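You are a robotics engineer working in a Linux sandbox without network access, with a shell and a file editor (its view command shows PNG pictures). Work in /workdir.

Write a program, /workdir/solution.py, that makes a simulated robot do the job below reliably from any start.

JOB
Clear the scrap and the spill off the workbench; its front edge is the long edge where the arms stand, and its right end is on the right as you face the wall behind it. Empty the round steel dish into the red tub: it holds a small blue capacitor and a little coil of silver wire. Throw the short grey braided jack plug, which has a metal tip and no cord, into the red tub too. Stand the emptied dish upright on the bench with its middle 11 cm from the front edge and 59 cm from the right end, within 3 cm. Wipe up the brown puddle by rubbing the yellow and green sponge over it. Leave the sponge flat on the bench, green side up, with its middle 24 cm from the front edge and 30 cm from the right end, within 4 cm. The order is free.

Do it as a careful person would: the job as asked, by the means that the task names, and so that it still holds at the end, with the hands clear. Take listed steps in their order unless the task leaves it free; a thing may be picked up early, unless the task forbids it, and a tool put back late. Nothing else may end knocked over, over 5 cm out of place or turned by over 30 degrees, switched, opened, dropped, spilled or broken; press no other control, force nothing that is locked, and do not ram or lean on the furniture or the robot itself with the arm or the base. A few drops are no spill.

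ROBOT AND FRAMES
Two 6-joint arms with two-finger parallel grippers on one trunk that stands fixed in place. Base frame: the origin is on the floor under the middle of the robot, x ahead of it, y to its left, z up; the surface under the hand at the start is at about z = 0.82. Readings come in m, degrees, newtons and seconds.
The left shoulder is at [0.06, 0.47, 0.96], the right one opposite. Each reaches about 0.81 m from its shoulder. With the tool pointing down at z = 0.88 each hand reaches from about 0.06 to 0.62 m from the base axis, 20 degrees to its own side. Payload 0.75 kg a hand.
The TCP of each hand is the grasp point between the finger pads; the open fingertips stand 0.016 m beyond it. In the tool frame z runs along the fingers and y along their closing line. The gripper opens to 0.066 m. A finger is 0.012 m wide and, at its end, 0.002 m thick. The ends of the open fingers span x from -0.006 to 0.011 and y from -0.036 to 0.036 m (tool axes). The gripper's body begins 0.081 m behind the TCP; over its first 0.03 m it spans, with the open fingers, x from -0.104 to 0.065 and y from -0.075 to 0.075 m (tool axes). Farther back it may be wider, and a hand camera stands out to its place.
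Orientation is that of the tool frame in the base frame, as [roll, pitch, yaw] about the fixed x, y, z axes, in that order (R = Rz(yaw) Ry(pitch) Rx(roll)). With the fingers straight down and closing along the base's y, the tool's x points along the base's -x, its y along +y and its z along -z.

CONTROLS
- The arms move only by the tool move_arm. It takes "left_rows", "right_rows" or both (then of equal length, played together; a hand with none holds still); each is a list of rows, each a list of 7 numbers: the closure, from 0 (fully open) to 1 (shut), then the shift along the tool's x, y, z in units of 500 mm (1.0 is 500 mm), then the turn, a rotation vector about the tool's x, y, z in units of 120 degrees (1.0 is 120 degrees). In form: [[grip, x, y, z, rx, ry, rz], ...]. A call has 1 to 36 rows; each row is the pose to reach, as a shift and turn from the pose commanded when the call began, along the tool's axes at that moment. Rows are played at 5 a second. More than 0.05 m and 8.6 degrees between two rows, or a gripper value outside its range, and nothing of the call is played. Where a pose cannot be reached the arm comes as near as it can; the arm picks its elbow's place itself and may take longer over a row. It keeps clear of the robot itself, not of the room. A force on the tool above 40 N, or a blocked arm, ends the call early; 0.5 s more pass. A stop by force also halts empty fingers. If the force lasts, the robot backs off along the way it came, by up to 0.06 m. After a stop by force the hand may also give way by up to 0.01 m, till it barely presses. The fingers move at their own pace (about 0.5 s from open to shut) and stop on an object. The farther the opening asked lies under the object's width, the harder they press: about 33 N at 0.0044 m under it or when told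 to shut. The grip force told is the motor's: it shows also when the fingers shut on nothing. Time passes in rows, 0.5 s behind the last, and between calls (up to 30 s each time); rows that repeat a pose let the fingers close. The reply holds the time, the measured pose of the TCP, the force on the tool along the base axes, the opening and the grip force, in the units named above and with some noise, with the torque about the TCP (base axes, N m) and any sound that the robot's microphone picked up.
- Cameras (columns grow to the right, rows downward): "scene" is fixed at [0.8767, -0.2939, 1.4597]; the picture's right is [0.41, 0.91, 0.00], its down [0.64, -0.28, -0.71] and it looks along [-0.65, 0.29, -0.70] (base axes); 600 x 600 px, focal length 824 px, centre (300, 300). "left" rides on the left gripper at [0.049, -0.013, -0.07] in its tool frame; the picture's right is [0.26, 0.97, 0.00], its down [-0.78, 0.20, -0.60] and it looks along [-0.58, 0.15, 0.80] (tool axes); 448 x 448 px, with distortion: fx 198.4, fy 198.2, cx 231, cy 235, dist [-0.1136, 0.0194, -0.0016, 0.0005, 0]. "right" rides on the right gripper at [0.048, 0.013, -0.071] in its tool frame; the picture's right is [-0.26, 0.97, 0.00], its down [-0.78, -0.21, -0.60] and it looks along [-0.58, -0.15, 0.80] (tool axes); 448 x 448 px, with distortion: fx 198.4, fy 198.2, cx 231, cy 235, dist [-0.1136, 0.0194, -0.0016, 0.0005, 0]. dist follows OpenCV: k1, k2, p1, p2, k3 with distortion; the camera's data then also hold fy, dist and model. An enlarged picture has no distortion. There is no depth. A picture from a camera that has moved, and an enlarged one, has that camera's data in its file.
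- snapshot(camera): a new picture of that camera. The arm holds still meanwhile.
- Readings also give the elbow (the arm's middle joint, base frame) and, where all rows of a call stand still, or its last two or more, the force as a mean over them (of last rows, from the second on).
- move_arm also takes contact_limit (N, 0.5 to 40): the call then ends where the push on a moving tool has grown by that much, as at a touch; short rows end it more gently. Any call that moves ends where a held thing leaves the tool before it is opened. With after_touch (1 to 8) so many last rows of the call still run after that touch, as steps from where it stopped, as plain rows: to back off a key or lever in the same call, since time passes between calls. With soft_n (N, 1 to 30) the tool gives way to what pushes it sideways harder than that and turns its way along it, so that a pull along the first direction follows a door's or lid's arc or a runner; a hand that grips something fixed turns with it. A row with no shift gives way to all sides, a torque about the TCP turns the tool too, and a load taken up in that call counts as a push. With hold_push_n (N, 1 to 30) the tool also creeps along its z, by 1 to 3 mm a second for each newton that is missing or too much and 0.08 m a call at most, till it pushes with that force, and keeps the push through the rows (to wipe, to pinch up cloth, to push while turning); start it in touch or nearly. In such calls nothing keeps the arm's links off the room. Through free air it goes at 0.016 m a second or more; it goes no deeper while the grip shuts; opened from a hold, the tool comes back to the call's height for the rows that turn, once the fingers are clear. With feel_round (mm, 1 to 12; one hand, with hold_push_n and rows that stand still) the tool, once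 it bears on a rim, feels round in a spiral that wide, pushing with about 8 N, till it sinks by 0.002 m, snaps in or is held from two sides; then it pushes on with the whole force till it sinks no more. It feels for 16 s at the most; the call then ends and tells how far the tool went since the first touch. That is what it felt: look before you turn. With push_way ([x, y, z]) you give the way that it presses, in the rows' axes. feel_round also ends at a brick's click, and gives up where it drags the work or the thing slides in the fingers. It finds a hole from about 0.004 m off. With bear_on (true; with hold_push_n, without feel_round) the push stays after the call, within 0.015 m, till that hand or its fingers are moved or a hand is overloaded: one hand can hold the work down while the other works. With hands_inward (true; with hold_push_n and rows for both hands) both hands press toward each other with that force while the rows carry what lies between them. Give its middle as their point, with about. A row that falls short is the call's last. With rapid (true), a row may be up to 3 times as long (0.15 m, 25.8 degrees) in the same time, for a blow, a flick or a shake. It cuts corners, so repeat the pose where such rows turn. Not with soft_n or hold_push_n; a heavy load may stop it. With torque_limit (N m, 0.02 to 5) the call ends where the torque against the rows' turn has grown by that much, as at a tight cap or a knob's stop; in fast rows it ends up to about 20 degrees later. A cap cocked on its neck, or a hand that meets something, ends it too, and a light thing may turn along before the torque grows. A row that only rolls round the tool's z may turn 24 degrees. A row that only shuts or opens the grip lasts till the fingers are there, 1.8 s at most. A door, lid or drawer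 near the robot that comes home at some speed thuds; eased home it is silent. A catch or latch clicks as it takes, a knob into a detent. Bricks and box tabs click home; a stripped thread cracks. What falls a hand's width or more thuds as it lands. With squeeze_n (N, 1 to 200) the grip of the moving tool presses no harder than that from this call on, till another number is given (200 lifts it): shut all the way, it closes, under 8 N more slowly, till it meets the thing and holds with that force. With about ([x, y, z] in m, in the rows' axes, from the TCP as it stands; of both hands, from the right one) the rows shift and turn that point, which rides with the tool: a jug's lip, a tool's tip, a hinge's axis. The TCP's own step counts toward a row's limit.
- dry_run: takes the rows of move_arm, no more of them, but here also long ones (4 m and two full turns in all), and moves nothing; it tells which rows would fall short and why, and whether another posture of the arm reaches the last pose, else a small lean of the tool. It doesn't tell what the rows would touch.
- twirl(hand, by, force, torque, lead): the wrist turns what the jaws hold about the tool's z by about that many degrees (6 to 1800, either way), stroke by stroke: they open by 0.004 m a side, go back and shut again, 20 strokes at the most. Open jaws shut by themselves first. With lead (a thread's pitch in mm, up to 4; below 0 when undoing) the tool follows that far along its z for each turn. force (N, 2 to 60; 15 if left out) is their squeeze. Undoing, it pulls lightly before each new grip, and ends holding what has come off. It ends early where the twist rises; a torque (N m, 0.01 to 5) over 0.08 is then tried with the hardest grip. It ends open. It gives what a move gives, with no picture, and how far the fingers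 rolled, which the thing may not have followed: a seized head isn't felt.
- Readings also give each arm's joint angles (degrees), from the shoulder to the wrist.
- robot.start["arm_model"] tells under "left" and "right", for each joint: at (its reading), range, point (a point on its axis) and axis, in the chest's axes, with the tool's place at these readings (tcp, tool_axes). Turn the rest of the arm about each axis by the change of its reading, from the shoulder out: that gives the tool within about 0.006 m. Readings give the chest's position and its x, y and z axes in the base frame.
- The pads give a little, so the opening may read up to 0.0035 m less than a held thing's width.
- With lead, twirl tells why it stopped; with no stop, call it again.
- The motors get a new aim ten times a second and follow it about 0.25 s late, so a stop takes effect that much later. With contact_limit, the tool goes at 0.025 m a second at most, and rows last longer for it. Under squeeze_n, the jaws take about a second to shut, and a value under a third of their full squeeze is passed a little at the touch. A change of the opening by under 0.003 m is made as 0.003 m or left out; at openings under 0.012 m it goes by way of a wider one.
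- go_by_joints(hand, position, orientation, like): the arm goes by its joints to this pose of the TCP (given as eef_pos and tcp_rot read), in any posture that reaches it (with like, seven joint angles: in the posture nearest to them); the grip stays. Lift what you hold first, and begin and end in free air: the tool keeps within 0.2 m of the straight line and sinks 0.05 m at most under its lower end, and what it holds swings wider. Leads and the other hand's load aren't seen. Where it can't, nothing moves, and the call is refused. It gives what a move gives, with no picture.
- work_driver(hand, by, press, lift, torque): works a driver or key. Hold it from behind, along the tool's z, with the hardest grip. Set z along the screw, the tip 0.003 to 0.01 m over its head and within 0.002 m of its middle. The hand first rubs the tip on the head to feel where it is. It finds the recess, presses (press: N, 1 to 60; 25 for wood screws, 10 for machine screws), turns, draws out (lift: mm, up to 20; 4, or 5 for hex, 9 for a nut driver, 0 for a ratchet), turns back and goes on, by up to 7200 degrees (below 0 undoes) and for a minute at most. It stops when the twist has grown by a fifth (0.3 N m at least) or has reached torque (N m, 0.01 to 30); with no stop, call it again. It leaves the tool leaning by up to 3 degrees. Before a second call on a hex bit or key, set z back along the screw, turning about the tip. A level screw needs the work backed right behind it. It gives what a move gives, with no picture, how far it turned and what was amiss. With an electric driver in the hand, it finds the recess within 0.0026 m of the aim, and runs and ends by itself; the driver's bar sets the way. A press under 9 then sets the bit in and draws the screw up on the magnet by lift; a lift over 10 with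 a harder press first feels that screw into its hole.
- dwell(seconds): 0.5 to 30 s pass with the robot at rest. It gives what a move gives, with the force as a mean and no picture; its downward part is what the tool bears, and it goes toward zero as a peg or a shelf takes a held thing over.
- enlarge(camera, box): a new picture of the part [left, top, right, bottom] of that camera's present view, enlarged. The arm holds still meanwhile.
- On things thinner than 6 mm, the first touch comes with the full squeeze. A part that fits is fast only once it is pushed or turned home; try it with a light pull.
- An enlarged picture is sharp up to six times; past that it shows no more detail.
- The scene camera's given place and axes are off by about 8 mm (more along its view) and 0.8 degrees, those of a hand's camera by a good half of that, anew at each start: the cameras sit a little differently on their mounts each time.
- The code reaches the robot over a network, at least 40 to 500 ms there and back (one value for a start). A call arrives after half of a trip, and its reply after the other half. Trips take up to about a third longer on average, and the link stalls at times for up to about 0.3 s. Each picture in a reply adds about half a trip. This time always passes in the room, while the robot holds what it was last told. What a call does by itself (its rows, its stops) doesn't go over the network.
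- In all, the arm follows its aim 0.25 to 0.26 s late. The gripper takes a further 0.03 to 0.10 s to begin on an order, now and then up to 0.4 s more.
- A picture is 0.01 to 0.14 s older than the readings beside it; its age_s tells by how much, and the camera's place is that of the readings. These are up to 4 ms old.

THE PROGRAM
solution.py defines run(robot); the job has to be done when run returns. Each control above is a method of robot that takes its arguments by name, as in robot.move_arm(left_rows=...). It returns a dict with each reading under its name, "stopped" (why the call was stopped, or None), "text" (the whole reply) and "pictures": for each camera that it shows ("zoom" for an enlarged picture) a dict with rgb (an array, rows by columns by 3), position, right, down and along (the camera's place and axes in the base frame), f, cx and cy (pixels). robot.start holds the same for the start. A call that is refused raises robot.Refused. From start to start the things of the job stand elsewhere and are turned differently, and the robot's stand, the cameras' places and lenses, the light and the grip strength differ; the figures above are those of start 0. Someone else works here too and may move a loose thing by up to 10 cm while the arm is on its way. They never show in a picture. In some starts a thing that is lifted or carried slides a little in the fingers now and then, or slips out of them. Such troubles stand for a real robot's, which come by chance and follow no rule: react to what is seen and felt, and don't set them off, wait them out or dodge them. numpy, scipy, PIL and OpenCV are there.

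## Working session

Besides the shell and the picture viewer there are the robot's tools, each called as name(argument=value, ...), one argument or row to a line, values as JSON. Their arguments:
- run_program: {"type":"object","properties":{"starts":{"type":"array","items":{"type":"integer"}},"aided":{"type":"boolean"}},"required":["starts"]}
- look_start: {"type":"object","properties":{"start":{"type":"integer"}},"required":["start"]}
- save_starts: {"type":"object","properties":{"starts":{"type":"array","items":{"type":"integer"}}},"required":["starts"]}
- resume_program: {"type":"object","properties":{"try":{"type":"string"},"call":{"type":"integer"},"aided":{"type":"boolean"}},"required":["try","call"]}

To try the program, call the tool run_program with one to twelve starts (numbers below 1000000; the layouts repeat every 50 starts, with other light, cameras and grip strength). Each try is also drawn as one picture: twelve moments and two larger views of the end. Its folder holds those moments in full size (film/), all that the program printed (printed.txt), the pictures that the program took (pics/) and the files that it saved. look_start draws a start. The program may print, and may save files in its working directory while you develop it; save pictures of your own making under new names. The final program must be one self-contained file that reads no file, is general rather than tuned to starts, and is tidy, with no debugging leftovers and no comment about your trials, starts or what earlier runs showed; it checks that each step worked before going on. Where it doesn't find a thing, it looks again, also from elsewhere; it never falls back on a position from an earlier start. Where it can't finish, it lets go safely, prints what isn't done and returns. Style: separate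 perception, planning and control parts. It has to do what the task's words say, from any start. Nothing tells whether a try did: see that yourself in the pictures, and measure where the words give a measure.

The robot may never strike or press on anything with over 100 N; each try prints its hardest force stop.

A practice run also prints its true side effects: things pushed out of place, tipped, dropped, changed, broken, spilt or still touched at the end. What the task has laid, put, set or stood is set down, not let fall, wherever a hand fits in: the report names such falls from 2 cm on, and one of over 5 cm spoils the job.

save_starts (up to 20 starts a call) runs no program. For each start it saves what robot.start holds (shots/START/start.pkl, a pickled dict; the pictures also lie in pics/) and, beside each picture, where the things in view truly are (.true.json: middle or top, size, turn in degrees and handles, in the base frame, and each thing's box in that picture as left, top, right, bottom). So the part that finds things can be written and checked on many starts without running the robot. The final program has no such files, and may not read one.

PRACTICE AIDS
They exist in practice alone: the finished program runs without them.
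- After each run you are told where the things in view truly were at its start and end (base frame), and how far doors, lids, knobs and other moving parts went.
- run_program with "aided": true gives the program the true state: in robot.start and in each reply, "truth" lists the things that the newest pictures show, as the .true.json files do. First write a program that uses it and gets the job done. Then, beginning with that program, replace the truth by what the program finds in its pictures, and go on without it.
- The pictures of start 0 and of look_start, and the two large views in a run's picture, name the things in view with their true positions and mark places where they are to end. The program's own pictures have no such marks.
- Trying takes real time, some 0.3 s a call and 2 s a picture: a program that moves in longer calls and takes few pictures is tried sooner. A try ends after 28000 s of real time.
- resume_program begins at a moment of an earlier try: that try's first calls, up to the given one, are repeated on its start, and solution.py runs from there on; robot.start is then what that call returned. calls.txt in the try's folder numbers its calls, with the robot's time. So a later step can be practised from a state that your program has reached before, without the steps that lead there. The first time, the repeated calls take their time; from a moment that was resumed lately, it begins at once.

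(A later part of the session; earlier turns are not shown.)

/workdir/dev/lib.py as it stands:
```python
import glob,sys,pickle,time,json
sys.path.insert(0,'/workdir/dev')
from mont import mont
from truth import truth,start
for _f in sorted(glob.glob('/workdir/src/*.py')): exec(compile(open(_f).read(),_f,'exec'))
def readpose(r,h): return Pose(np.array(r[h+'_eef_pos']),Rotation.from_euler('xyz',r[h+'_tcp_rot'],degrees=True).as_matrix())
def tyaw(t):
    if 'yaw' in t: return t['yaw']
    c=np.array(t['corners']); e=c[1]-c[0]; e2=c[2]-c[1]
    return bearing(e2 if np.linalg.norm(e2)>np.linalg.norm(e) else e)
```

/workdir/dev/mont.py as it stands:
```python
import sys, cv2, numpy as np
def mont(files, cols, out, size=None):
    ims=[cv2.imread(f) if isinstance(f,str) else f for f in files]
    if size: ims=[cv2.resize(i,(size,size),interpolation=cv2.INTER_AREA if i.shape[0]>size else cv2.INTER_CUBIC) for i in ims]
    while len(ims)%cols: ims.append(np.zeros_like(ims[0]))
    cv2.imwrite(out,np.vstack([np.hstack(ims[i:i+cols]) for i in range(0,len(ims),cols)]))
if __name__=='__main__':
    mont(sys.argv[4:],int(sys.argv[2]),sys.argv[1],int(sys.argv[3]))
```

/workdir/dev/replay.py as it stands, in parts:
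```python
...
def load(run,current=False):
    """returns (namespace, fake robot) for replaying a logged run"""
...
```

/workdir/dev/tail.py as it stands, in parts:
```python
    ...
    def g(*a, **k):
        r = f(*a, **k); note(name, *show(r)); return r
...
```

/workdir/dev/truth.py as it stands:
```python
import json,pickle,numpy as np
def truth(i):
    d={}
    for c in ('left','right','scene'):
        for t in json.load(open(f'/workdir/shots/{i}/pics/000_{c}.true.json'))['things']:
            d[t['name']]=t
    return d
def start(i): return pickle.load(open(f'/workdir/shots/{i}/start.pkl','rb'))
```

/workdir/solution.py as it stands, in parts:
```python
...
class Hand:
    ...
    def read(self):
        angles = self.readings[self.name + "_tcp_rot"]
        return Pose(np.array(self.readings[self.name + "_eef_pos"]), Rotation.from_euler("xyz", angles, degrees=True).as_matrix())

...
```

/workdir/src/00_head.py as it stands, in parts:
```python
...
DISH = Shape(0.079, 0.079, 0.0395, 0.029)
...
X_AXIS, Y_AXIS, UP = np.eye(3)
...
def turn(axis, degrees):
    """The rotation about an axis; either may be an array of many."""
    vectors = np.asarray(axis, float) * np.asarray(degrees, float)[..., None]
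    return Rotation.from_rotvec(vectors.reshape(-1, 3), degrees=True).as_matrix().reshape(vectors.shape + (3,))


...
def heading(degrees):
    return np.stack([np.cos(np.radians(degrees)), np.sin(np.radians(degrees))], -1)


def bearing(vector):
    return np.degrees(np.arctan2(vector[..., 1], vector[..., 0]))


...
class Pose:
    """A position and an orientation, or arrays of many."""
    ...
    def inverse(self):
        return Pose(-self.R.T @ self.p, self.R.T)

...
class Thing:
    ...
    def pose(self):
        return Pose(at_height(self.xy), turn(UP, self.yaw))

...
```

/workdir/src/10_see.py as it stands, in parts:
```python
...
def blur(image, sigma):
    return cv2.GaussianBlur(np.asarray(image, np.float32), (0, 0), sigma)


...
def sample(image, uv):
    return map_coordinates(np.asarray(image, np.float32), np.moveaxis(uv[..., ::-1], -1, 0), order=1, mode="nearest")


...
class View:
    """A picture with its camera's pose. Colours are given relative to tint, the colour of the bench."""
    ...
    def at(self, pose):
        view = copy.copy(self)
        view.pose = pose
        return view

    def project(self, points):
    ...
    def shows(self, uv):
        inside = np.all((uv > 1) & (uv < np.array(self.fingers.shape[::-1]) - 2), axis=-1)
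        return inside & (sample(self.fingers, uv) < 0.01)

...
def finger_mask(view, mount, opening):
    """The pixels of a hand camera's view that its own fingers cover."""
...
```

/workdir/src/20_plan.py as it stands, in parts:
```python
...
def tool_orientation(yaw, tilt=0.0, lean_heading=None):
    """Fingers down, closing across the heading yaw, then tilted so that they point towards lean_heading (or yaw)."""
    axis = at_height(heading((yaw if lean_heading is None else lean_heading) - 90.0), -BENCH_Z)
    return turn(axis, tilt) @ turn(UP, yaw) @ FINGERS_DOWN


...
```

```bash
cd /workdir/dev; cat > held_data.py <<'E'
from lib import *
import re
def views(run):
    L=pickle.load(open(run+'/log.pkl','rb')); pic={n:r for name,n,kw,r in L if r.get('pictures')}
    for name,n,kw,r in L:
        if name=='view':
            v=View(pic[n]['pictures'][kw['hand']],kw['tint']).at(Pose(kw['p'],kw['R'])); m=None
            if kw['hand']!='scene': m=Pose(kw['mp'],kw['mR']); v.fingers=finger_mask(v,m,kw['opening'])
            yield n,kw,v,m,{t['name']:t for t in pic[n].get('truth') or []}
if __name__=='__main__':
  D=[]
  for run in sorted(glob.glob('/workdir/runs/01[12]_*')):
    T=open(run+'/notes.txt').read(); g=re.search(r'\n *(\d+) +\S+ plan_dish_grasp (\w+) \S+ Pose\(\[(.*?)\] yaw (\S+) tilt (\S+)\)',T)
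    if not g: continue
    p=np.array(g[3].split(),float); grip=Pose(p,tool_orientation(float(g[4]),float(g[5]))); first=None
    for n,kw,v,m,tr in views(run):
        if n>int(g[1]) and kw['hand']==g[2] and kw['opening']<0.01 and 'steel dish' in tr:
            t=tr['steel dish']; tool=v.pose@m.inverse()
            D.append((run[-10:],n,v.rgb,v.tint,v.fingers,dict(focal=v.focal,centre=v.centre,distortion=v.distortion),m.p,m.R,grip.p,grip.R,tool.p,tool.R,t['centre'],t['tilt']))
  pickle.dump(D,open('held.pkl','wb')); print(len(D))
E
python held_data.py; cat > held_fit.py <<'E'
from lib import *
np.set_printoptions(precision=1,suppress=True,linewidth=200)
def items():
    for run,n,rgb,tint,fing,cam,mp,mR,gp,gR,tp,tR,c,tilt in pickle.load(open('held.pkl','rb')):
        v=View(dict(rgb=rgb,right=[1,0,0],down=[0,1,0],along=[0,0,1],position=[0,0,0],f=1,cx=0,cy=0),tint); v.__dict__.update(cam); v.fingers=fing
        yield run,n,v.at(Pose(mp,mR)),Pose(gp,gR),Pose(tp,tR),np.array(c),tilt
if __name__=='__main__':
  ims=[]; last=None
  for run,n,v,grip,tool,c,tilt in items():
    nominal=grip.inverse()
    if run!=last: k=0; base=c-(tool@nominal)@np.array([0,0,0.0145]); base[2]=0
    last=run; k+=1
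    d=(tool@nominal).inverse()@(c-base)-[0,0,0.0145]
    rad=heading(bearing(grip.p)); 
    if k in(2,3,4,8,9,10): print(run[4:],n,'toward grip %.1f tangent %.1f up %.1f'%(1e3*d[:2]@rad,1e3*np.cross(rad,d[:2]),1e3*d[2]),'tilt',tilt,'nominal %.0f'%np.degrees(np.arccos((tool@nominal).R[2,2])),end=' | ' if k not in (4,10) else '\n')
    if k in(2,9):
        im=(255*(v.rgb[...,::-1]/255.)**0.7).astype(np.uint8).copy()
        for u in v.project(nominal@np.c_[heading(np.arange(0,360,6.))*0.0395,np.full(60,0.029)]): cv2.circle(im,tuple(np.round(u).astype(int).tolist()),1,(0,255,0),-1)
        ims.append(im[60:300])
  mont(ims,3,'m1.png')
E
python held_fit.py 2>&1 | grep -v Warn
```

```text
90
  if k in(2,3,4,8,9,10): print(run[4:],n,'toward grip %.1f tangent %.1f up %.1f'%(1e3*d[:2]@rad,1e3*np.cross(rad,d[:2]),1e3*d[2]),'tilt',tilt,'nominal %.0f'%np.degrees(np.arccos((tool@nominal).R[2,2])),end=' | ' if k not in (4,10) else '\n')
start0 50 toward grip 1.5 tangent -1.6 up -6.8 tilt 12 nominal 0 | start0 53 toward grip 1.6 tangent -0.7 up -7.2 tilt 13 nominal 0 | start0 60 toward grip 3.1 tangent -0.6 up -3.8 tilt 108 nominal 99
start0 75 toward grip 1.7 tangent -0.9 up -6.8 tilt 14 nominal 2 | start0 78 toward grip 4.2 tangent 0.2 up -6.7 tilt 14 nominal 1 | start0 82 toward grip 2.1 tangent -0.6 up -0.5 tilt 4 nominal 1
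start1 51 toward grip 0.3 tangent 0.5 up -1.4 tilt 7 nominal 1 | start1 54 toward grip 1.9 tangent 6.1 up -2.6 tilt 7 nominal 1 | start1 61 toward grip 3.4 tangent 6.5 up -0.2 tilt 97 nominal 99
start1 76 toward grip 1.8 tangent 8.1 up -3.8 tilt 14 nominal 1 | start1 78 toward grip 0.3 tangent 8.0 up -3.7 tilt 13 nominal 0 | start1 82 toward grip 0.1 tangent 8.4 up 0.1 tilt 9 nominal 0
start2 50 toward grip 1.5 tangent 1.5 up -5.2 tilt 10 nominal 1 | start2 53 toward grip 1.0 tangent 4.3 up -6.5 tilt 12 nominal 1 | start2 60 toward grip 2.1 tangent 3.7 up -5.0 tilt 103 nominal 104
start2 75 toward grip 0.9 tangent 5.7 up -6.2 tilt 11 nominal 5 | start2 78 toward grip 1.2 tangent 5.3 up -6.3 tilt 15 nominal 3 | start2 82 toward grip -0.2 tangent 5.8 up 0.7 tilt 6 nominal 0
start3 50 toward grip 0.8 tangent -1.4 up -6.2 tilt 11 nominal 1 | start3 53 toward grip 3.0 tangent -0.5 up -5.4 tilt 11 nominal 1 | start3 60 toward grip 1.4 tangent -1.6 up -4.3 tilt 106 nominal 101
start3 75 toward grip 2.4 tangent -2.8 up -3.5 tilt 11 nominal 1 | start3 78 toward grip 4.6 tangent -3.7 up -4.3 tilt 12 nominal 0 | start3 82 toward grip 4.1 tangent -3.5 up -1.5 tilt 6 nominal 1
start4 51 toward grip 1.4 tangent 1.5 up -7.3 tilt 10 nominal 1 | start4 54 toward grip 3.2 tangent 2.6 up -7.2 tilt 9 nominal 3 | start4 61 toward grip 3.6 tangent 1.8 up -5.9 tilt 105 nominal 99
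start4 76 toward grip 2.6 tangent 3.0 up -7.4 tilt 8 nominal 2 | start4 79 toward grip 2.6 tangent 3.1 up -7.9 tilt 9 nominal 1 | start4 83 toward grip 0.4 tangent 4.0 up -2.1 tilt 1 nominal 0
start5 50 toward grip 0.8 tangent 0.8 up -5.1 tilt 7 nominal 0 | start5 53 toward grip -0.0 tangent 2.3 up -5.3 tilt 8 nominal 1 | start5 60 toward grip 2.0 tangent 0.6 up -4.4 tilt 108 nominal 101
start5 75 toward grip 0.3 tangent 2.1 up -5.7 tilt 6 nominal 3 | start5 78 toward grip 2.7 tangent 0.0 up -6.2 tilt 7 nominal 2 | start5 82 toward grip 1.4 tangent 0.1 up -1.4 tilt 0 nominal 0
start6 51 toward grip 2.0 tangent 1.3 up -9.6 tilt 12 nominal 0 | start6 54 toward grip 2.2 tangent 5.4 up -10.5 tilt 14 nominal 0 | start6 61 toward grip 4.0 tangent 4.5 up -8.0 tilt 106 nominal 101
start6 76 toward grip 2.1 tangent 6.8 up -10.4 tilt 17 nominal 2 | start6 79 toward grip 0.8 tangent 7.4 up -10.6 tilt 16 nominal 0 | start6 83 toward grip -0.9 tangent 4.4 up -2.5 tilt 0 nominal 0
start7 51 toward grip 0.7 tangent -0.3 up -5.1 tilt 9 nominal 0 | start7 54 toward grip 1.4 tangent 2.8 up -5.2 tilt 8 nominal 1 | start7 61 toward grip 3.7 tangent 0.7 up -3.3 tilt 107 nominal 101
start7 76 toward grip 1.6 tangent 2.3 up -5.6 tilt 7 nominal 2 | start7 79 toward grip 2.6 tangent 2.4 up -6.5 tilt 9 nominal 1 | start7 83 toward grip 1.3 tangent 2.3 up -1.0 tilt 2 nominal 0
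start8 50 toward grip 1.7 tangent 0.8 up -3.6 tilt 9 nominal 0 | start8 53 toward grip 2.2 tangent 5.4 up -5.5 tilt 13 nominal 2 | start8 60 toward grip 3.3 tangent 4.4 up -2.6 tilt 102 nominal 99
start8 75 toward grip 1.4 tangent 6.2 up -4.9 tilt 10 nominal 3 | start8 77 toward grip 1.6 tangent 5.8 up -5.5 tilt 13 nominal 1 | start8 81 toward grip -0.0 tangent 6.5 up 0.6 tilt 8 nominal 1
```

View /workdir/dev/m1.png

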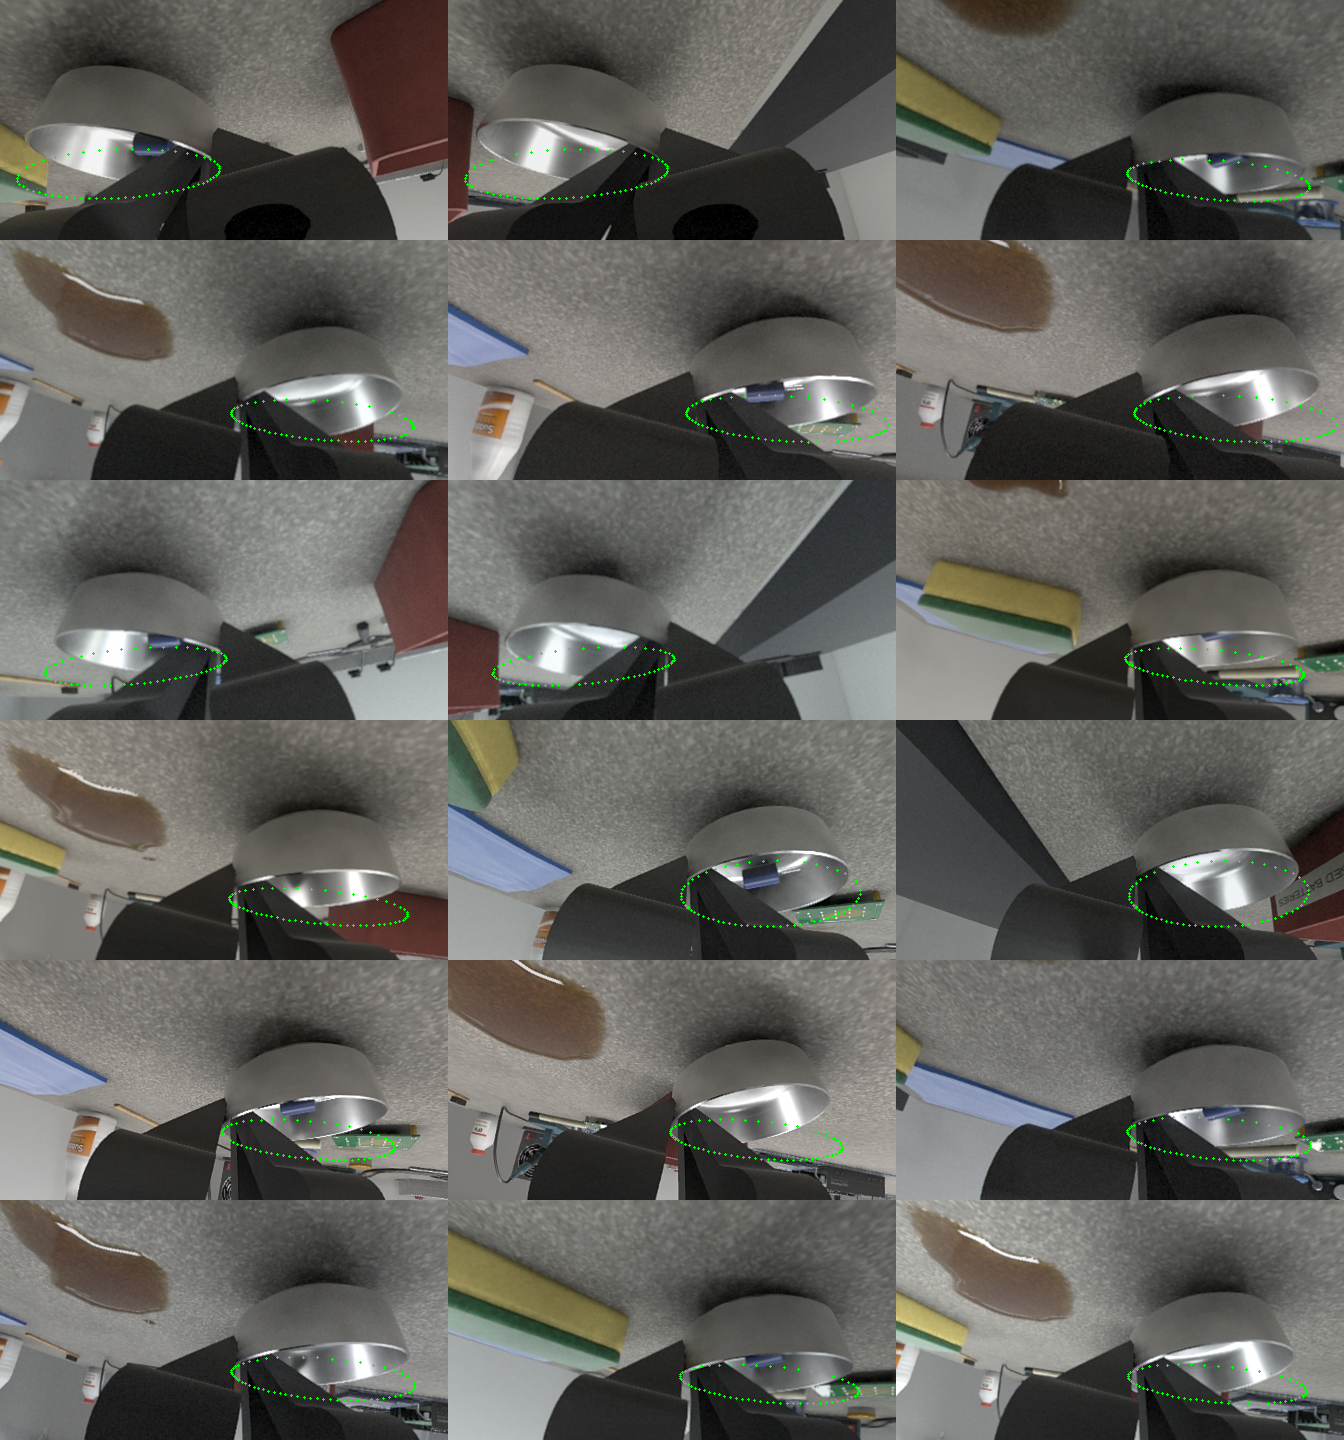

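```bash
cd /workdir/dev; cat > held_fit2.py <<'E'
from held_fit import *
RIM = np.c_[DISH.corner * heading(np.arange(0, 360, 4.0)), np.full(90, DISH.height)]
def rim_strength(view, dish_poses, gap):
    uv = view.project(dish_poses @ RIM)
    tangent = np.roll(uv, 1, -2) - np.roll(uv, -1, -2)
    across = gap * tangent[..., ::-1] * (1, -1) / np.linalg.norm(tangent, axis=-1, keepdims=True)
    light = blur(view.light, gap / 2.5)
    inner, middle, outer = (sample(light, uv + side * across) for side in (-1, 0, 1))
    shown = view.shows(uv + across) & view.shows(uv - across)
    edge = np.tanh((np.abs(inner - middle) + np.abs(outer - middle)) / K) * shown
    return edge.sum(-1) / np.maximum(shown.sum(-1), 45)
K=float(sys.argv[1]) if len(sys.argv)>1 else 0.5
def find_held_dish(view, grip):
    """view in the tool frame"""
    random = np.random.default_rng(0)
    outward = bearing(grip.p)
    wall = Pose(np.r_[DISH.corner * heading(outward), 0.022], turn(UP, outward))
    pinch = grip.inverse() @ wall
    spread = np.array([0.0015, 1e-5, 0.004, 9, 8, 7]); usual = np.array([0, 0, -0.001, 0, -9, 0])
    def dishes(c):
        return pinch @ Pose(c[:, :3], turn(c[:, 3:], 1.0)) @ wall.inverse()
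    changes = usual + 1.3*spread * random.normal(size=(3000, 6))
    for gap, scatter in ((6, 0.4), (4.5, 0.25), (3, 0.15), (2, 0.1), (2, 0.05), (2,0)):
        score = rim_strength(view, dishes(changes), gap) - 0.004 * (((changes - usual) / spread) ** 2).sum(1)
        best = changes[np.argsort(-score)[:60]]
        changes = np.r_[best, np.repeat(best, 16, axis=0) + scatter * spread * random.normal(size=(960, 6))]
    return dishes(best[:1])[0], score.max(), best[0]
ims=[]; last=None; E=[]
for run,n,v,grip,tool,c,tilt in items():
    nominal=grip.inverse()
    if run!=last: k=0; base=c-(tool@nominal)@np.array([0,0,0.0145]); base[2]=0
    last=run; k+=1; t0=time.time()
    d,s,ch=find_held_dish(v,grip); w=tool@d
    e=(w@np.array([0,0,0.0145])-(c-base))*1000; dt=np.degrees(np.arccos(w.R[2,2]))-tilt
    if k in (1,2,3,8,9,10): E.append([*e,dt,s,*(ch*[1e3,1e3,1e3,1,1,1])])
    if np.abs(e).max()>5 or abs(dt)>5 or s<0.5: print(run[4:],n,k,e,'%.1f'%dt,'%.2f'%s,ch*[1e3,1e3,1e3,1,1,1])
    if k in(2,9):
        im=(255*(v.rgb[...,::-1]/255.)**0.7).astype(np.uint8).copy()
        for u in v.project(d@RIM[::2]): cv2.circle(im,tuple(np.round(u).astype(int).tolist()),1,(0,255,0),-1)
        ims.append(im[110:300])
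mont(ims,3,'m1.png'); print(time.time()-t0); np.set_printoptions(precision=2); print(np.mean(E,0),np.std(E,0),sep='\n')
E
python held_fit2.py
```

```text
start0 48 1 [  8.7   7.8 -19.8] 21.6 0.86 [  1.   -0.   -7.7  17.2 -14.1  20.9]
start0 50 2 [  5.8   9.5 -17.9] 15.5 0.85 [  1.   -0.   -7.6  10.5 -25.5  19.2]
start0 53 3 [  3.1  15.3 -17.8] 15.3 0.83 [  0.2  -0.   -7.    7.6 -27.6  24.8]
start0 60 4 [-2.1  5.5 -1.6] -1.1 0.90 [ -0.6   0.   -2.5  -5.1 -10.    3.2]
start0 64 5 [-2.5  5.6 -1.5] -1.0 0.73 [ -0.4   0.   -1.9  -5.4 -10.3   2.8]
start0 68 6 [-2.9  5.6 -1.3] -0.9 0.84 [ -0.9   0.   -2.3  -5.1 -10.3   3.8]
start0 72 7 [-4.1  6.3 -1.3] -0.8 0.68 [ -2.3  -0.   -2.6  -6.8 -10.2   4.6]
start0 78 9 [-11.6   9.7 -18.6] 16.5 0.78 [  0.7  -0.   -6.5   6.5 -29.4  23.9]
start0 82 10 [ -6.8   8.2 -21.7] 19.5 0.85 [ -0.6   0.   -8.7  15.  -18.5  22.3]
start1 49 1 [ -1.4  -7.8 -14.9] 17.5 0.82 [  0.3   0.   -5.8 -15.   -9.8 -15.3]
start1 51 2 [ -4.1  -7.6 -16.2] 14.2 0.82 [  1.1  -0.   -6.1 -13.  -16.2 -15.5]
start1 54 3 [-15.6   3.5   4.7] 6.2 0.77 [ -1.   -0.    3.1 -11.3  -3.5  12.2]
start1 76 8 [-12.8   7.    2.2] -7.8 0.69 [-3.1 -0.  -2.2  6.2  1.3  9.4]
start1 78 9 [-16.5   7.5   5.8] -1.4 0.70 [ -3.3   0.    3.1 -11.5  -2.9  12.3]
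start1 82 10 [  0.8 -12.  -17.3] 19.5 0.79 [  0.6  -0.   -0.1 -13.9 -25.  -27.4]
start2 48 1 [  2.3  -7.2 -13.6] 17.9 0.84 [  0.9   0.   -3.1 -12.4 -14.8 -12.9]
start2 50 2 [  4.  -13.8 -16.9] 15.6 0.88 [  1.6   0.   -5.5  -8.3 -24.4 -23.8]
start2 53 3 [ 14.3  -5.8 -17. ] 15.0 0.77 [  0.9   0.   -6.6  -7.5 -25.5 -28.4]
start2 72 7 [ -3.1 -20.1  10.4] 24.0 0.85 [ -0.4   0.   -8.4  -9.5 -25.2 -22.3]
start2 75 8 [ 10.9  -3.7 -19.4] 11.7 0.72 [  0.2   0.   -7.9  -7.9 -26.2 -24.9]
start2 78 9 [  9.6 -14.1 -16.6] 11.4 0.80 [  2.8   0.   -6.3  -6.5 -26.6 -27.9]
start2 82 10 [ 10.3 -11.  -22. ] 16.8 0.75 [  0.   -0.   -6.9 -11.2 -20.3 -31.4]
start3 48 1 [ 10.4   5.4 -15.1] 16.2 0.82 [  0.6  -0.   -6.   13.2 -11.1  20.3]
start3 50 2 [ 12.9  12.  -13. ] 12.5 0.77 [  2.6   0.   -3.9   5.6 -22.9  26.3]
start3 53 3 [-5.4 -6.9  3.9] 1.1 0.80 [-0.1 -0.   2.4 10.  -7.1 -9.6]
start3 72 7 [ 0.2  6.4 -1.7] -0.8 0.76 [-2.2 -0.  -3.3 -6.  -6.7  8.5]
start3 78 9 [ -8.4   8.4 -19.6] 13.1 0.71 [ -0.1   0.   -7.9   7.8 -24.1  26.5]
start3 82 10 [ -3.1   7.  -18.8] 13.0 0.81 [ -0.4   0.   -9.2  13.2 -15.1  21.4]
start4 54 3 [-4.6  5.   3.3] 8.8 0.84 [ -2.5   0.   -4.5 -15.1   0.1  -0.7]
start4 73 7 [  4.4 -21.    7.3] 16.5 0.84 [  2.1   0.   -6.9  -7.6 -21.2 -29.7]
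start4 76 8 [-9.5  3.5  6.8] 5.9 0.91 [ -1.1   0.   -0.  -11.8  -2.4   7.8]
start5 48 1 [  0.2 -12.  -16.5] 19.4 0.78 [  2.3   0.   -6.1  -9.8 -17.2 -17.3]
start5 72 7 [-6.8  5.6 -0.6] -4.4 0.52 [-2.5 -0.  -3.8 -5.5  0.3 10.5]
start6 49 1 [  2.4  -8.4 -14. ] 18.2 0.81 [  0.9   0.   -6.2 -14.9 -13.9 -15.6]
start6 51 2 [-2.8  0.6  6.7] 7.9 0.91 [ -1.5   0.    9.9  -3.3 -19.7   0.7]
start6 54 3 [-12.2  -0.   16.4] -5.8 0.80 [-0.3  0.   9.9 -5.5 -6.3  8.6]
start6 69 6 [-5.4 15.2  2.5] 11.0 0.73 [ -2.5  -0.   10.8  -4.7 -17.4  13. ]
start6 76 8 [-16.5   1.   10.2] -6.2 0.82 [ -1.1  -0.   -2.  -12.3   2.   11.4]
start6 79 9 [-11.8   2.4  13.9] -5.3 0.92 [ -1.1  -0.    4.1 -10.7  -1.7   4.3]
start6 83 10 [-6.8 -5.  -5.8] 30.4 0.84 [  0.3   0.    3.2 -24.4 -17.9  -5.4]
start7 49 1 [ -1.6  -7.7 -15.9] 20.3 0.85 [  0.7  -0.   -7.4 -16.6 -12.4 -15.4]
start7 51 2 [-3.   5.6  1.2] -4.6 0.77 [ 0.5  0.  -1.9 -2.7 -3.3  9.1]
start7 54 3 [-15.6   2.2   5.6] 10.4 0.80 [ -1.9  -0.   -4.  -17.2   3.2  16.5]
start7 76 8 [-14.4   3.2   8.6] 8.0 0.79 [ -2.6   0.    1.2 -13.4  -0.4  16.1]
start7 79 9 [-8.2  6.9  5.9] 4.2 0.84 [ -2.6   0.    0.5 -13.9  -2.9   7.9]
start7 83 10 [-5.9 -1.1 -7. ] 28.2 0.83 [ -0.4  -0.    4.  -23.8 -18.9  -4.1]
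start8 48 1 [-7.9 10.1 -7.8] 16.1 0.80 [ -1.7  -0.   -5.2 -15.9  -4.2  15.6]
start8 50 2 [-7.   6.1  5.4] 6.0 0.82 [  0.1  -0.   10.8  -4.4 -14.3  11. ]
start8 53 3 [-14.    4.2   6.8] 1.3 0.75 [ -3.1  -0.    1.2 -12.3  -2.   10.5]
start8 77 9 [-15.2   6.2   6.2] -2.0 0.85 [ -1.8   0.    2.3 -11.2  -3.7  13.1]
start8 81 10 [  5.2 -12.8 -17.2] 15.7 0.81 [  0.6  -0.   -1.8 -11.9 -21.1 -29.6]
0.48863816261291504
[ -2.46   0.25  -5.43   8.58   0.81  -0.33   0.    -2.11  -5.14 -11.53   0.51]
[ 8.05  7.1  10.79  9.25  0.05  1.47  0.01  4.83  9.98  9.16 16.07]
```

View /workdir/dev/m1.png

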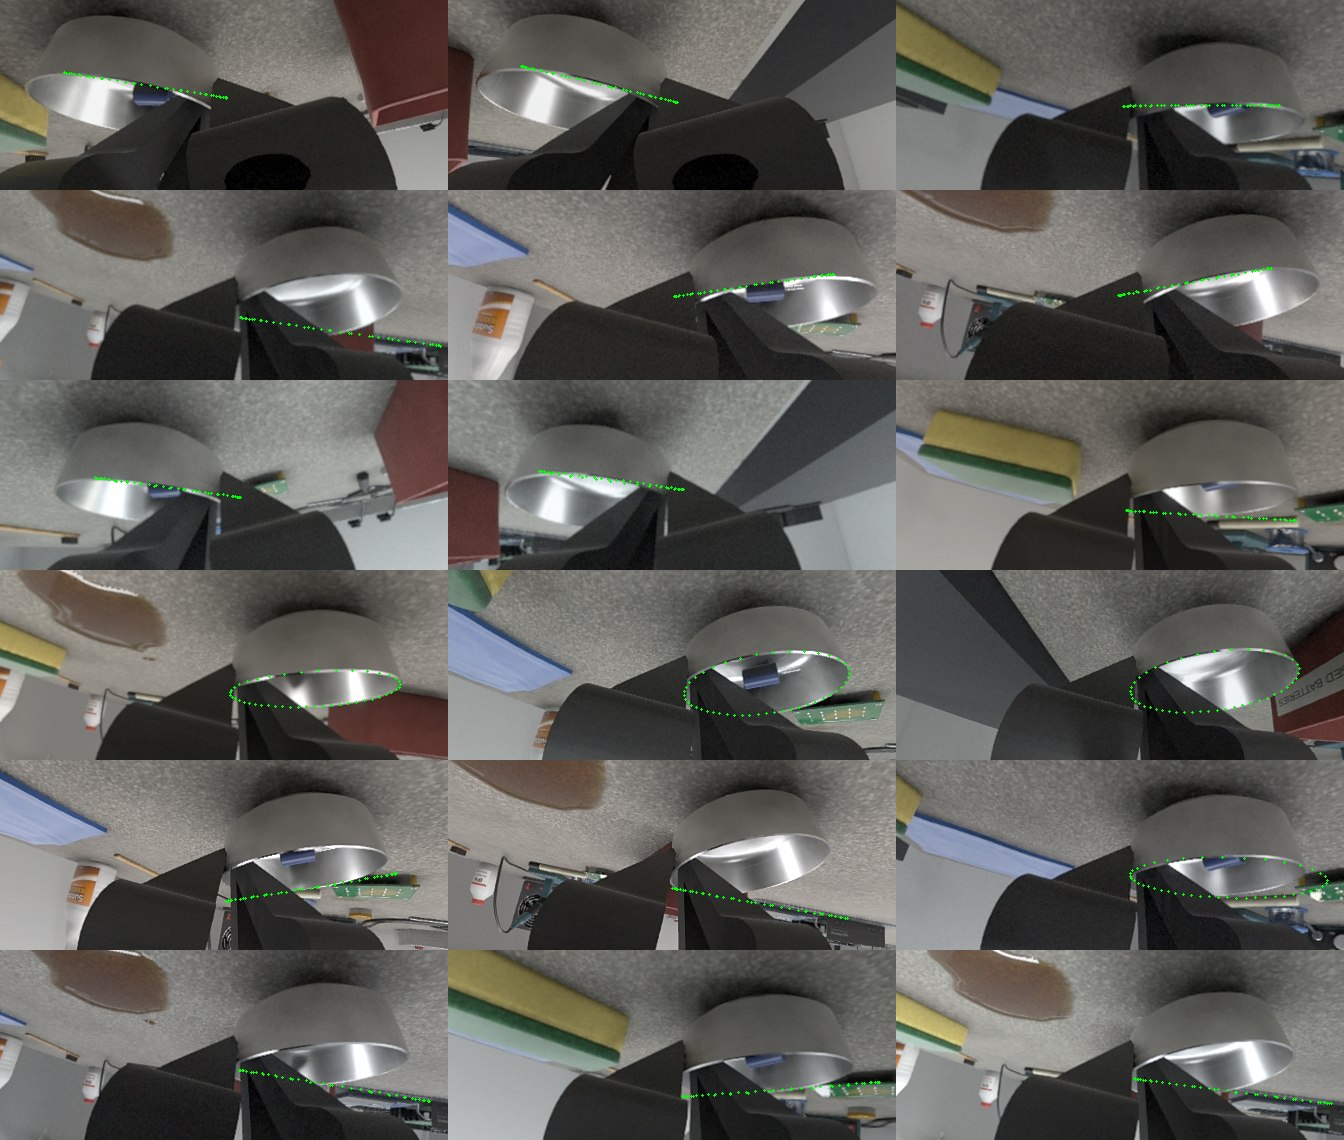

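```bash
cd /workdir/dev; python - <<'E'
s=open('held_fit2.py').read()
s=s.replace("""    edge = np.tanh((np.abs(inner - middle) + np.abs(outer - middle)) / K) * shown
    return edge.sum(-1) / np.maximum(shown.sum(-1), 45)""","""    inner, outer = outer, inner
    edge = (np.tanh((np.abs(inner - middle) + np.abs(outer - middle)) / K) + S * np.tanh((inner - outer) / K)) * shown / (1 + S)
    over = ((view.pose.p - dish_poses.p) * dish_poses.R[..., 2]).sum(-1) - DISH.height
    return edge.sum(-1) / np.maximum(shown.sum(-1), 45) * np.clip(over / 0.01, 0, 1)
S=float(sys.argv[2])""")
s=s.replace("    if np.abs(e).max()>5 or abs(dt)>5 or s<0.5: print","    if k not in (4,5,6,7) and (np.abs(e).max()>5 or abs(dt)>5): print")
s=s.replace("print(np.mean(E,0)","print(np.min(E,0)[4],np.mean(E,0)")
open('held_fit2.py','w').write(s)
E
for a in "0.5 0" "0.5 0.6" "0.5 -0.6" "0.3 0.4"; do echo == $a; python held_fit2.py $a | tail -12 | cut -c1-120; done
```

```text
== 0.5 0
start1 76 8 [-14.2   4.4   4.1] -6.6 0.72 [-0.5  0.  -0.1  7.5  1.3 11.1]
start1 82 10 [ -0.6  -4.4 -15.7] 5.8 0.74 [  0.2   0.   -6.3  -6.  -13.4 -15.9]
start3 78 9 [ -9.7  11.9 -13.5] 9.4 0.69 [  0.4  -0.   -4.9  -3.2 -21.4  27.6]
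start3 82 10 [ -8.    9.8 -12.7] 8.3 0.67 [  2.2  -0.   -4.2   2.4 -15.2  24.4]
start4 51 2 [-2.2  9.2  1.3] -3.0 0.76 [-1.4 -0.  -1.9 -1.8 -6.4 11.2]
start6 54 3 [-9.6  2.5  9.2] -10.6 0.74 [-0.9 -0.  -3.2  1.5  2.9  5.8]
start7 54 3 [-8.2  1.7  1.9] 5.5 0.67 [  0.1   0.   -6.3 -12.    3.2   6.2]
start8 81 10 [  1.8  -5.9 -15.4] 5.4 0.72 [  1.   -0.   -6.3  -6.8 -11.9 -17.1]
0.5876655578613281
0.5299352040919357
[-0.49  0.98 -1.9   0.7   0.74 -0.54 -0.   -2.    1.08 -6.41  0.04]
[3.69 3.48 4.51 3.62 0.09 1.09 0.01 1.82 5.67 5.6  8.21]
== 0.5 0.6
start7 51 2 [0.5 3.8 1.2] -6.6 0.71 [-1.6  0.  -2.4 -0.3 -2.3  5.3]
start7 54 3 [-4.3  2.   7.8] -2.5 0.58 [-1.  -0.   4.7 -4.  -3.3  1.6]
start7 76 8 [-5.1  2.8 10. ] -2.5 0.58 [-1.9 -0.   7.1 -1.9 -4.4  4.4]
start7 79 9 [-4.2  3.6  5.6] 0.5 0.62 [ 0.5  0.  -2.6 -9.9  2.1  2.1]
start8 50 2 [-7.6 11.7 -1.6] -1.0 0.61 [-1.4 -0.  -3.8 -6.9 -3.5 17.9]
start8 53 3 [-5.3  4.4  7.5] -6.6 0.55 [-2.4 -0.   2.9 -4.3 -1.6 -0.6]
start8 75 8 [-7.6  5.6  7.7] -3.6 0.57 [-4.2  0.   3.3 -3.9 -1.5  2.1]
start8 77 9 [-6.5  6.1  4.3] -4.7 0.64 [-2.2  0.  -2.5 -8.2  1.6  1.8]
0.675300121307373
0.2505655377741839
[-2.57  2.38 -0.57  2.71  0.5  -0.57 -0.   -0.72 -2.29 -6.57  3.29]
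[5.32 4.7  8.14 6.94 0.11 1.3  0.01 5.03 6.56 8.7  8.17]
== 0.5 -0.6
start5 82 10 [ 4.3 -7.6 -2.6] 2.3 2.82 [-5.4  0.  -4.8  1.7  1.  -8.4]
start6 49 1 [-1.6 -2.7  2.9] 6.2 2.28 [ 2.  -0.   4.8  3.7 -6.3  0. ]
start6 54 3 [-11.9  -0.7   6. ] -5.5 2.46 [ 0.5  0.  -0.7 -6.3 -6.   8.1]
start6 79 9 [  2.7  -8.2 -15.8] 8.5 2.56 [  0.4  -0.  -10.7  -4.8 -24.1 -18.9]
start7 51 2 [0.9 4.5 2.7] -5.5 2.65 [-1.7 -0.  -3.7 -2.7  1.7  5.7]
start7 54 3 [-5.3  2.4  0.7] -3.7 2.33 [-1.2  0.  -3.1 -3.  -2.5  3.2]
start8 77 9 [ 10.6 -13.7 -12.2] 8.7 2.84 [  0.6   0.   -4.4   3.9 -22.7 -30.6]
start8 81 10 [  4.4  -5.5 -16.7] 5.5 2.90 [ -1.   -0.   -7.4  -6.8 -12.  -20.9]
0.5182485580444336
1.743636829398551
[ 1.44 -0.62 -3.93  2.92  2.64 -0.82 -0.   -2.38  0.39 -9.07 -3.25]
[ 4.38  5.94  6.72  4.89  0.4   1.65  0.01  3.6   5.83  6.72 12.22]
== 0.3 0.4
start7 54 3 [-2.   2.8  9.1] -2.9 0.66 [-2.3 -0.   7.5 -0.9 -5.5 -1. ]
start7 76 8 [-5.1  3.1  9.2] -2.0 0.66 [-2.2 -0.   6.2 -2.6 -4.3  4.2]
start7 79 9 [-3.2  4.1  7. ] -1.7 0.68 [-0.4  0.  -0.  -8.1  0.5  1.1]
start8 48 1 [-4.   5.1  0.5] 3.3 0.63 [-0.6 -0.   4.  -1.5 -3.   9.2]
start8 50 2 [-3.3  6.3 -1.8] -3.6 0.72 [-0.3 -0.  -2.8 -3.1 -4.1  8.4]
start8 53 3 [-8.2  3.3  2.7] -0.2 0.65 [ -0.8   0.   -6.2 -10.3   4.1   2.7]
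start8 75 8 [-7.5  3.8  4.1] -2.5 0.66 [-1.7  0.  -4.4 -2.8  4.6  2. ]
start8 77 9 [-4.7  6.6  5.8] -7.1 0.73 [-3.5 -0.   0.5 -6.2 -0.4 -0.3]
0.5216000080108643
0.34604578015883275
[-2.17  2.12 -0.97  1.47  0.62 -0.46  0.   -1.51 -2.01 -5.93  2.54]
[5.84 4.88 7.7  7.65 0.1  1.09 0.01 4.13 6.1  8.06 9.08]
```

```bash
cd /workdir/dev; python - <<'E'
s=open('held_fit2.py').read()
a=s.index('def rim_strength'); b=s.index('S=float')
s=s[:a]+'''def rim_strength(view, dish_poses, gap):
    down, right = np.gradient(blur(view.light, 0.7))
    slope = (right + 1j * down) ** 2
    edge = slope / (np.abs(slope) + K ** 2) * ~view.fingers
    uv = view.project(dish_poses @ RIM)
    tangent = (np.roll(uv, 1, -2) - np.roll(uv, -1, -2)) @ (1, 1j)
    along = sample(blur(edge.real, gap), uv) + 1j * sample(blur(edge.imag, gap), uv)
    over = ((view.pose.p - dish_poses.p) * dish_poses.R[..., 2]).sum(-1) - DISH.height
    w = np.abs(tangent)**S
    return -((along * np.conj(tangent / np.abs(tangent)) ** 2).real*w).sum(-1)/w.sum(-1) * np.clip(over / 0.01, 0, 1) * (1+gap/4)
'''+s[b:]
s=s.replace("((6, 0.4), (4.5, 0.25), (3, 0.15), (2, 0.1), (2, 0.05), (2,0))","((3, 0.35), (2, 0.25), (1.5, 0.15), (1, 0.1), (0.7, 0.05), (0.7,0))")
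s=s.replace("0.004 * (((","0.003 * (((")
s=s.replace("        ims.append","        im[v.fingers]//=2; im[v.fingers,2]+=60\n        ims.append")
open('held_fit2.py','w').write(s)
E
for a in "0.03 0" "0.1 0" "0.06 1" "0.06 0"; do echo == $a; python held_fit2.py $a | tail -9 | cut -c1-120; done
```

```text
== 0.03 0
start3 53 3 [ 6.4  1.3 -2.6] -0.9 0.51 [-2.4 -0.  -2.6 -6.3 -8.6  7.2]
start3 78 9 [ 2.1  5.5 -0.8] 0.9 0.41 [ -0.7  -0.   -1.9 -11.6  -5.9   9.5]
start3 82 10 [ 2.2  5.6 -0.3] 1.9 0.37 [-0.6 -0.  -1.5 -7.4 -1.3 10.5]
start4 51 2 [0.4 5.  0. ] -4.2 0.42 [-1.7  0.  -3.7 -1.1 -5.4  4.3]
start7 83 10 [ 5.1  2.3 -0.8] 2.1 0.45 [-3.2 -0.  -1.1  3.5 -1.3 -8.6]
0.6143066883087158
0.3259080335309503
[ 1.15 -0.09 -1.31  0.46  0.45 -0.66  0.   -1.5   2.07 -6.35 -2.8 ]
[2.03 2.72 2.28 1.52 0.06 1.28 0.01 1.82 5.94 4.3  5.85]
== 0.1 0
start1 49 1 [0.3 6.  0.6] 4.3 0.26 [-1.7  0.   0.1 -2.4  2.8  8. ]
start1 82 10 [ -2.4  -3.4 -15.4] 5.6 0.31 [  0.6  -0.   -6.7  -7.5 -12.3 -13.2]
start3 53 3 [ 6.7  1.4 -2.6] -0.9 0.39 [-2.6 -0.  -2.7 -6.5 -8.5  7.5]
start3 82 10 [ 6.4 -1.6  1.4] -0.3 0.25 [-1.1 -0.  -2.5 -3.4  3.2 -0.5]
0.5275411605834961
0.2523245899449677
[ 0.96  0.18 -1.04  0.35  0.34 -0.52  0.   -1.35  1.91 -6.14 -2.35]
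[1.97 2.25 2.19 1.51 0.06 1.11 0.01 1.68 5.86 4.56 4.69]
== 0.06 1
start1 76 8 [  1.5  -4.6 -15.8] 5.3 0.46 [ -0.2   0.   -7.4  -2.1 -18.6 -16.8]
start1 78 9 [  0.2  -5.5 -16.2] 5.2 0.53 [ -0.3  -0.   -7.7  -2.7 -18.5 -16.3]
start1 82 10 [  0.3  -3.4 -16.3] 5.6 0.55 [ -1.1   0.   -7.2  -6.5 -12.9 -16.8]
start3 78 9 [-11.   11.5 -13.1] 9.0 0.47 [  1.8   0.   -4.7  -2.8 -21.1  27.7]
start4 51 2 [-2.1 10.6  0.9] -3.3 0.52 [-2.2 -0.  -2.9 -2.7 -5.6 13. ]
0.6405191421508789
0.3950507330823753
[ 0.74  0.13 -2.36  0.8   0.5  -0.62  0.   -1.95  1.44 -7.2  -1.97]
[2.32 3.17 4.23 2.58 0.05 1.12 0.01 1.97 5.37 5.34 7.2 ]
== 0.06 0
start3 53 3 [ 6.7  0.9 -3. ] -1.4 0.46 [-2.8 -0.  -3.1 -5.8 -8.4  7.2]
start3 82 10 [ 3.3  6.3 -0.3] 3.4 0.31 [-2.  -0.  -1.2 -8.8 -2.  10.6]
start4 51 2 [-6.  12.4  2.5] -2.5 0.37 [-0.2  0.  -0.8 -2.8 -6.6 17.6]
0.5082345008850098
0.29328879676120967
[ 1.    0.1  -0.9   0.43  0.4  -0.63 -0.   -1.24  2.31 -6.15 -2.2 ]
[2.11 2.81 0.98 1.26 0.06 1.15 0.01 1.49 6.01 4.21 5.44]
```

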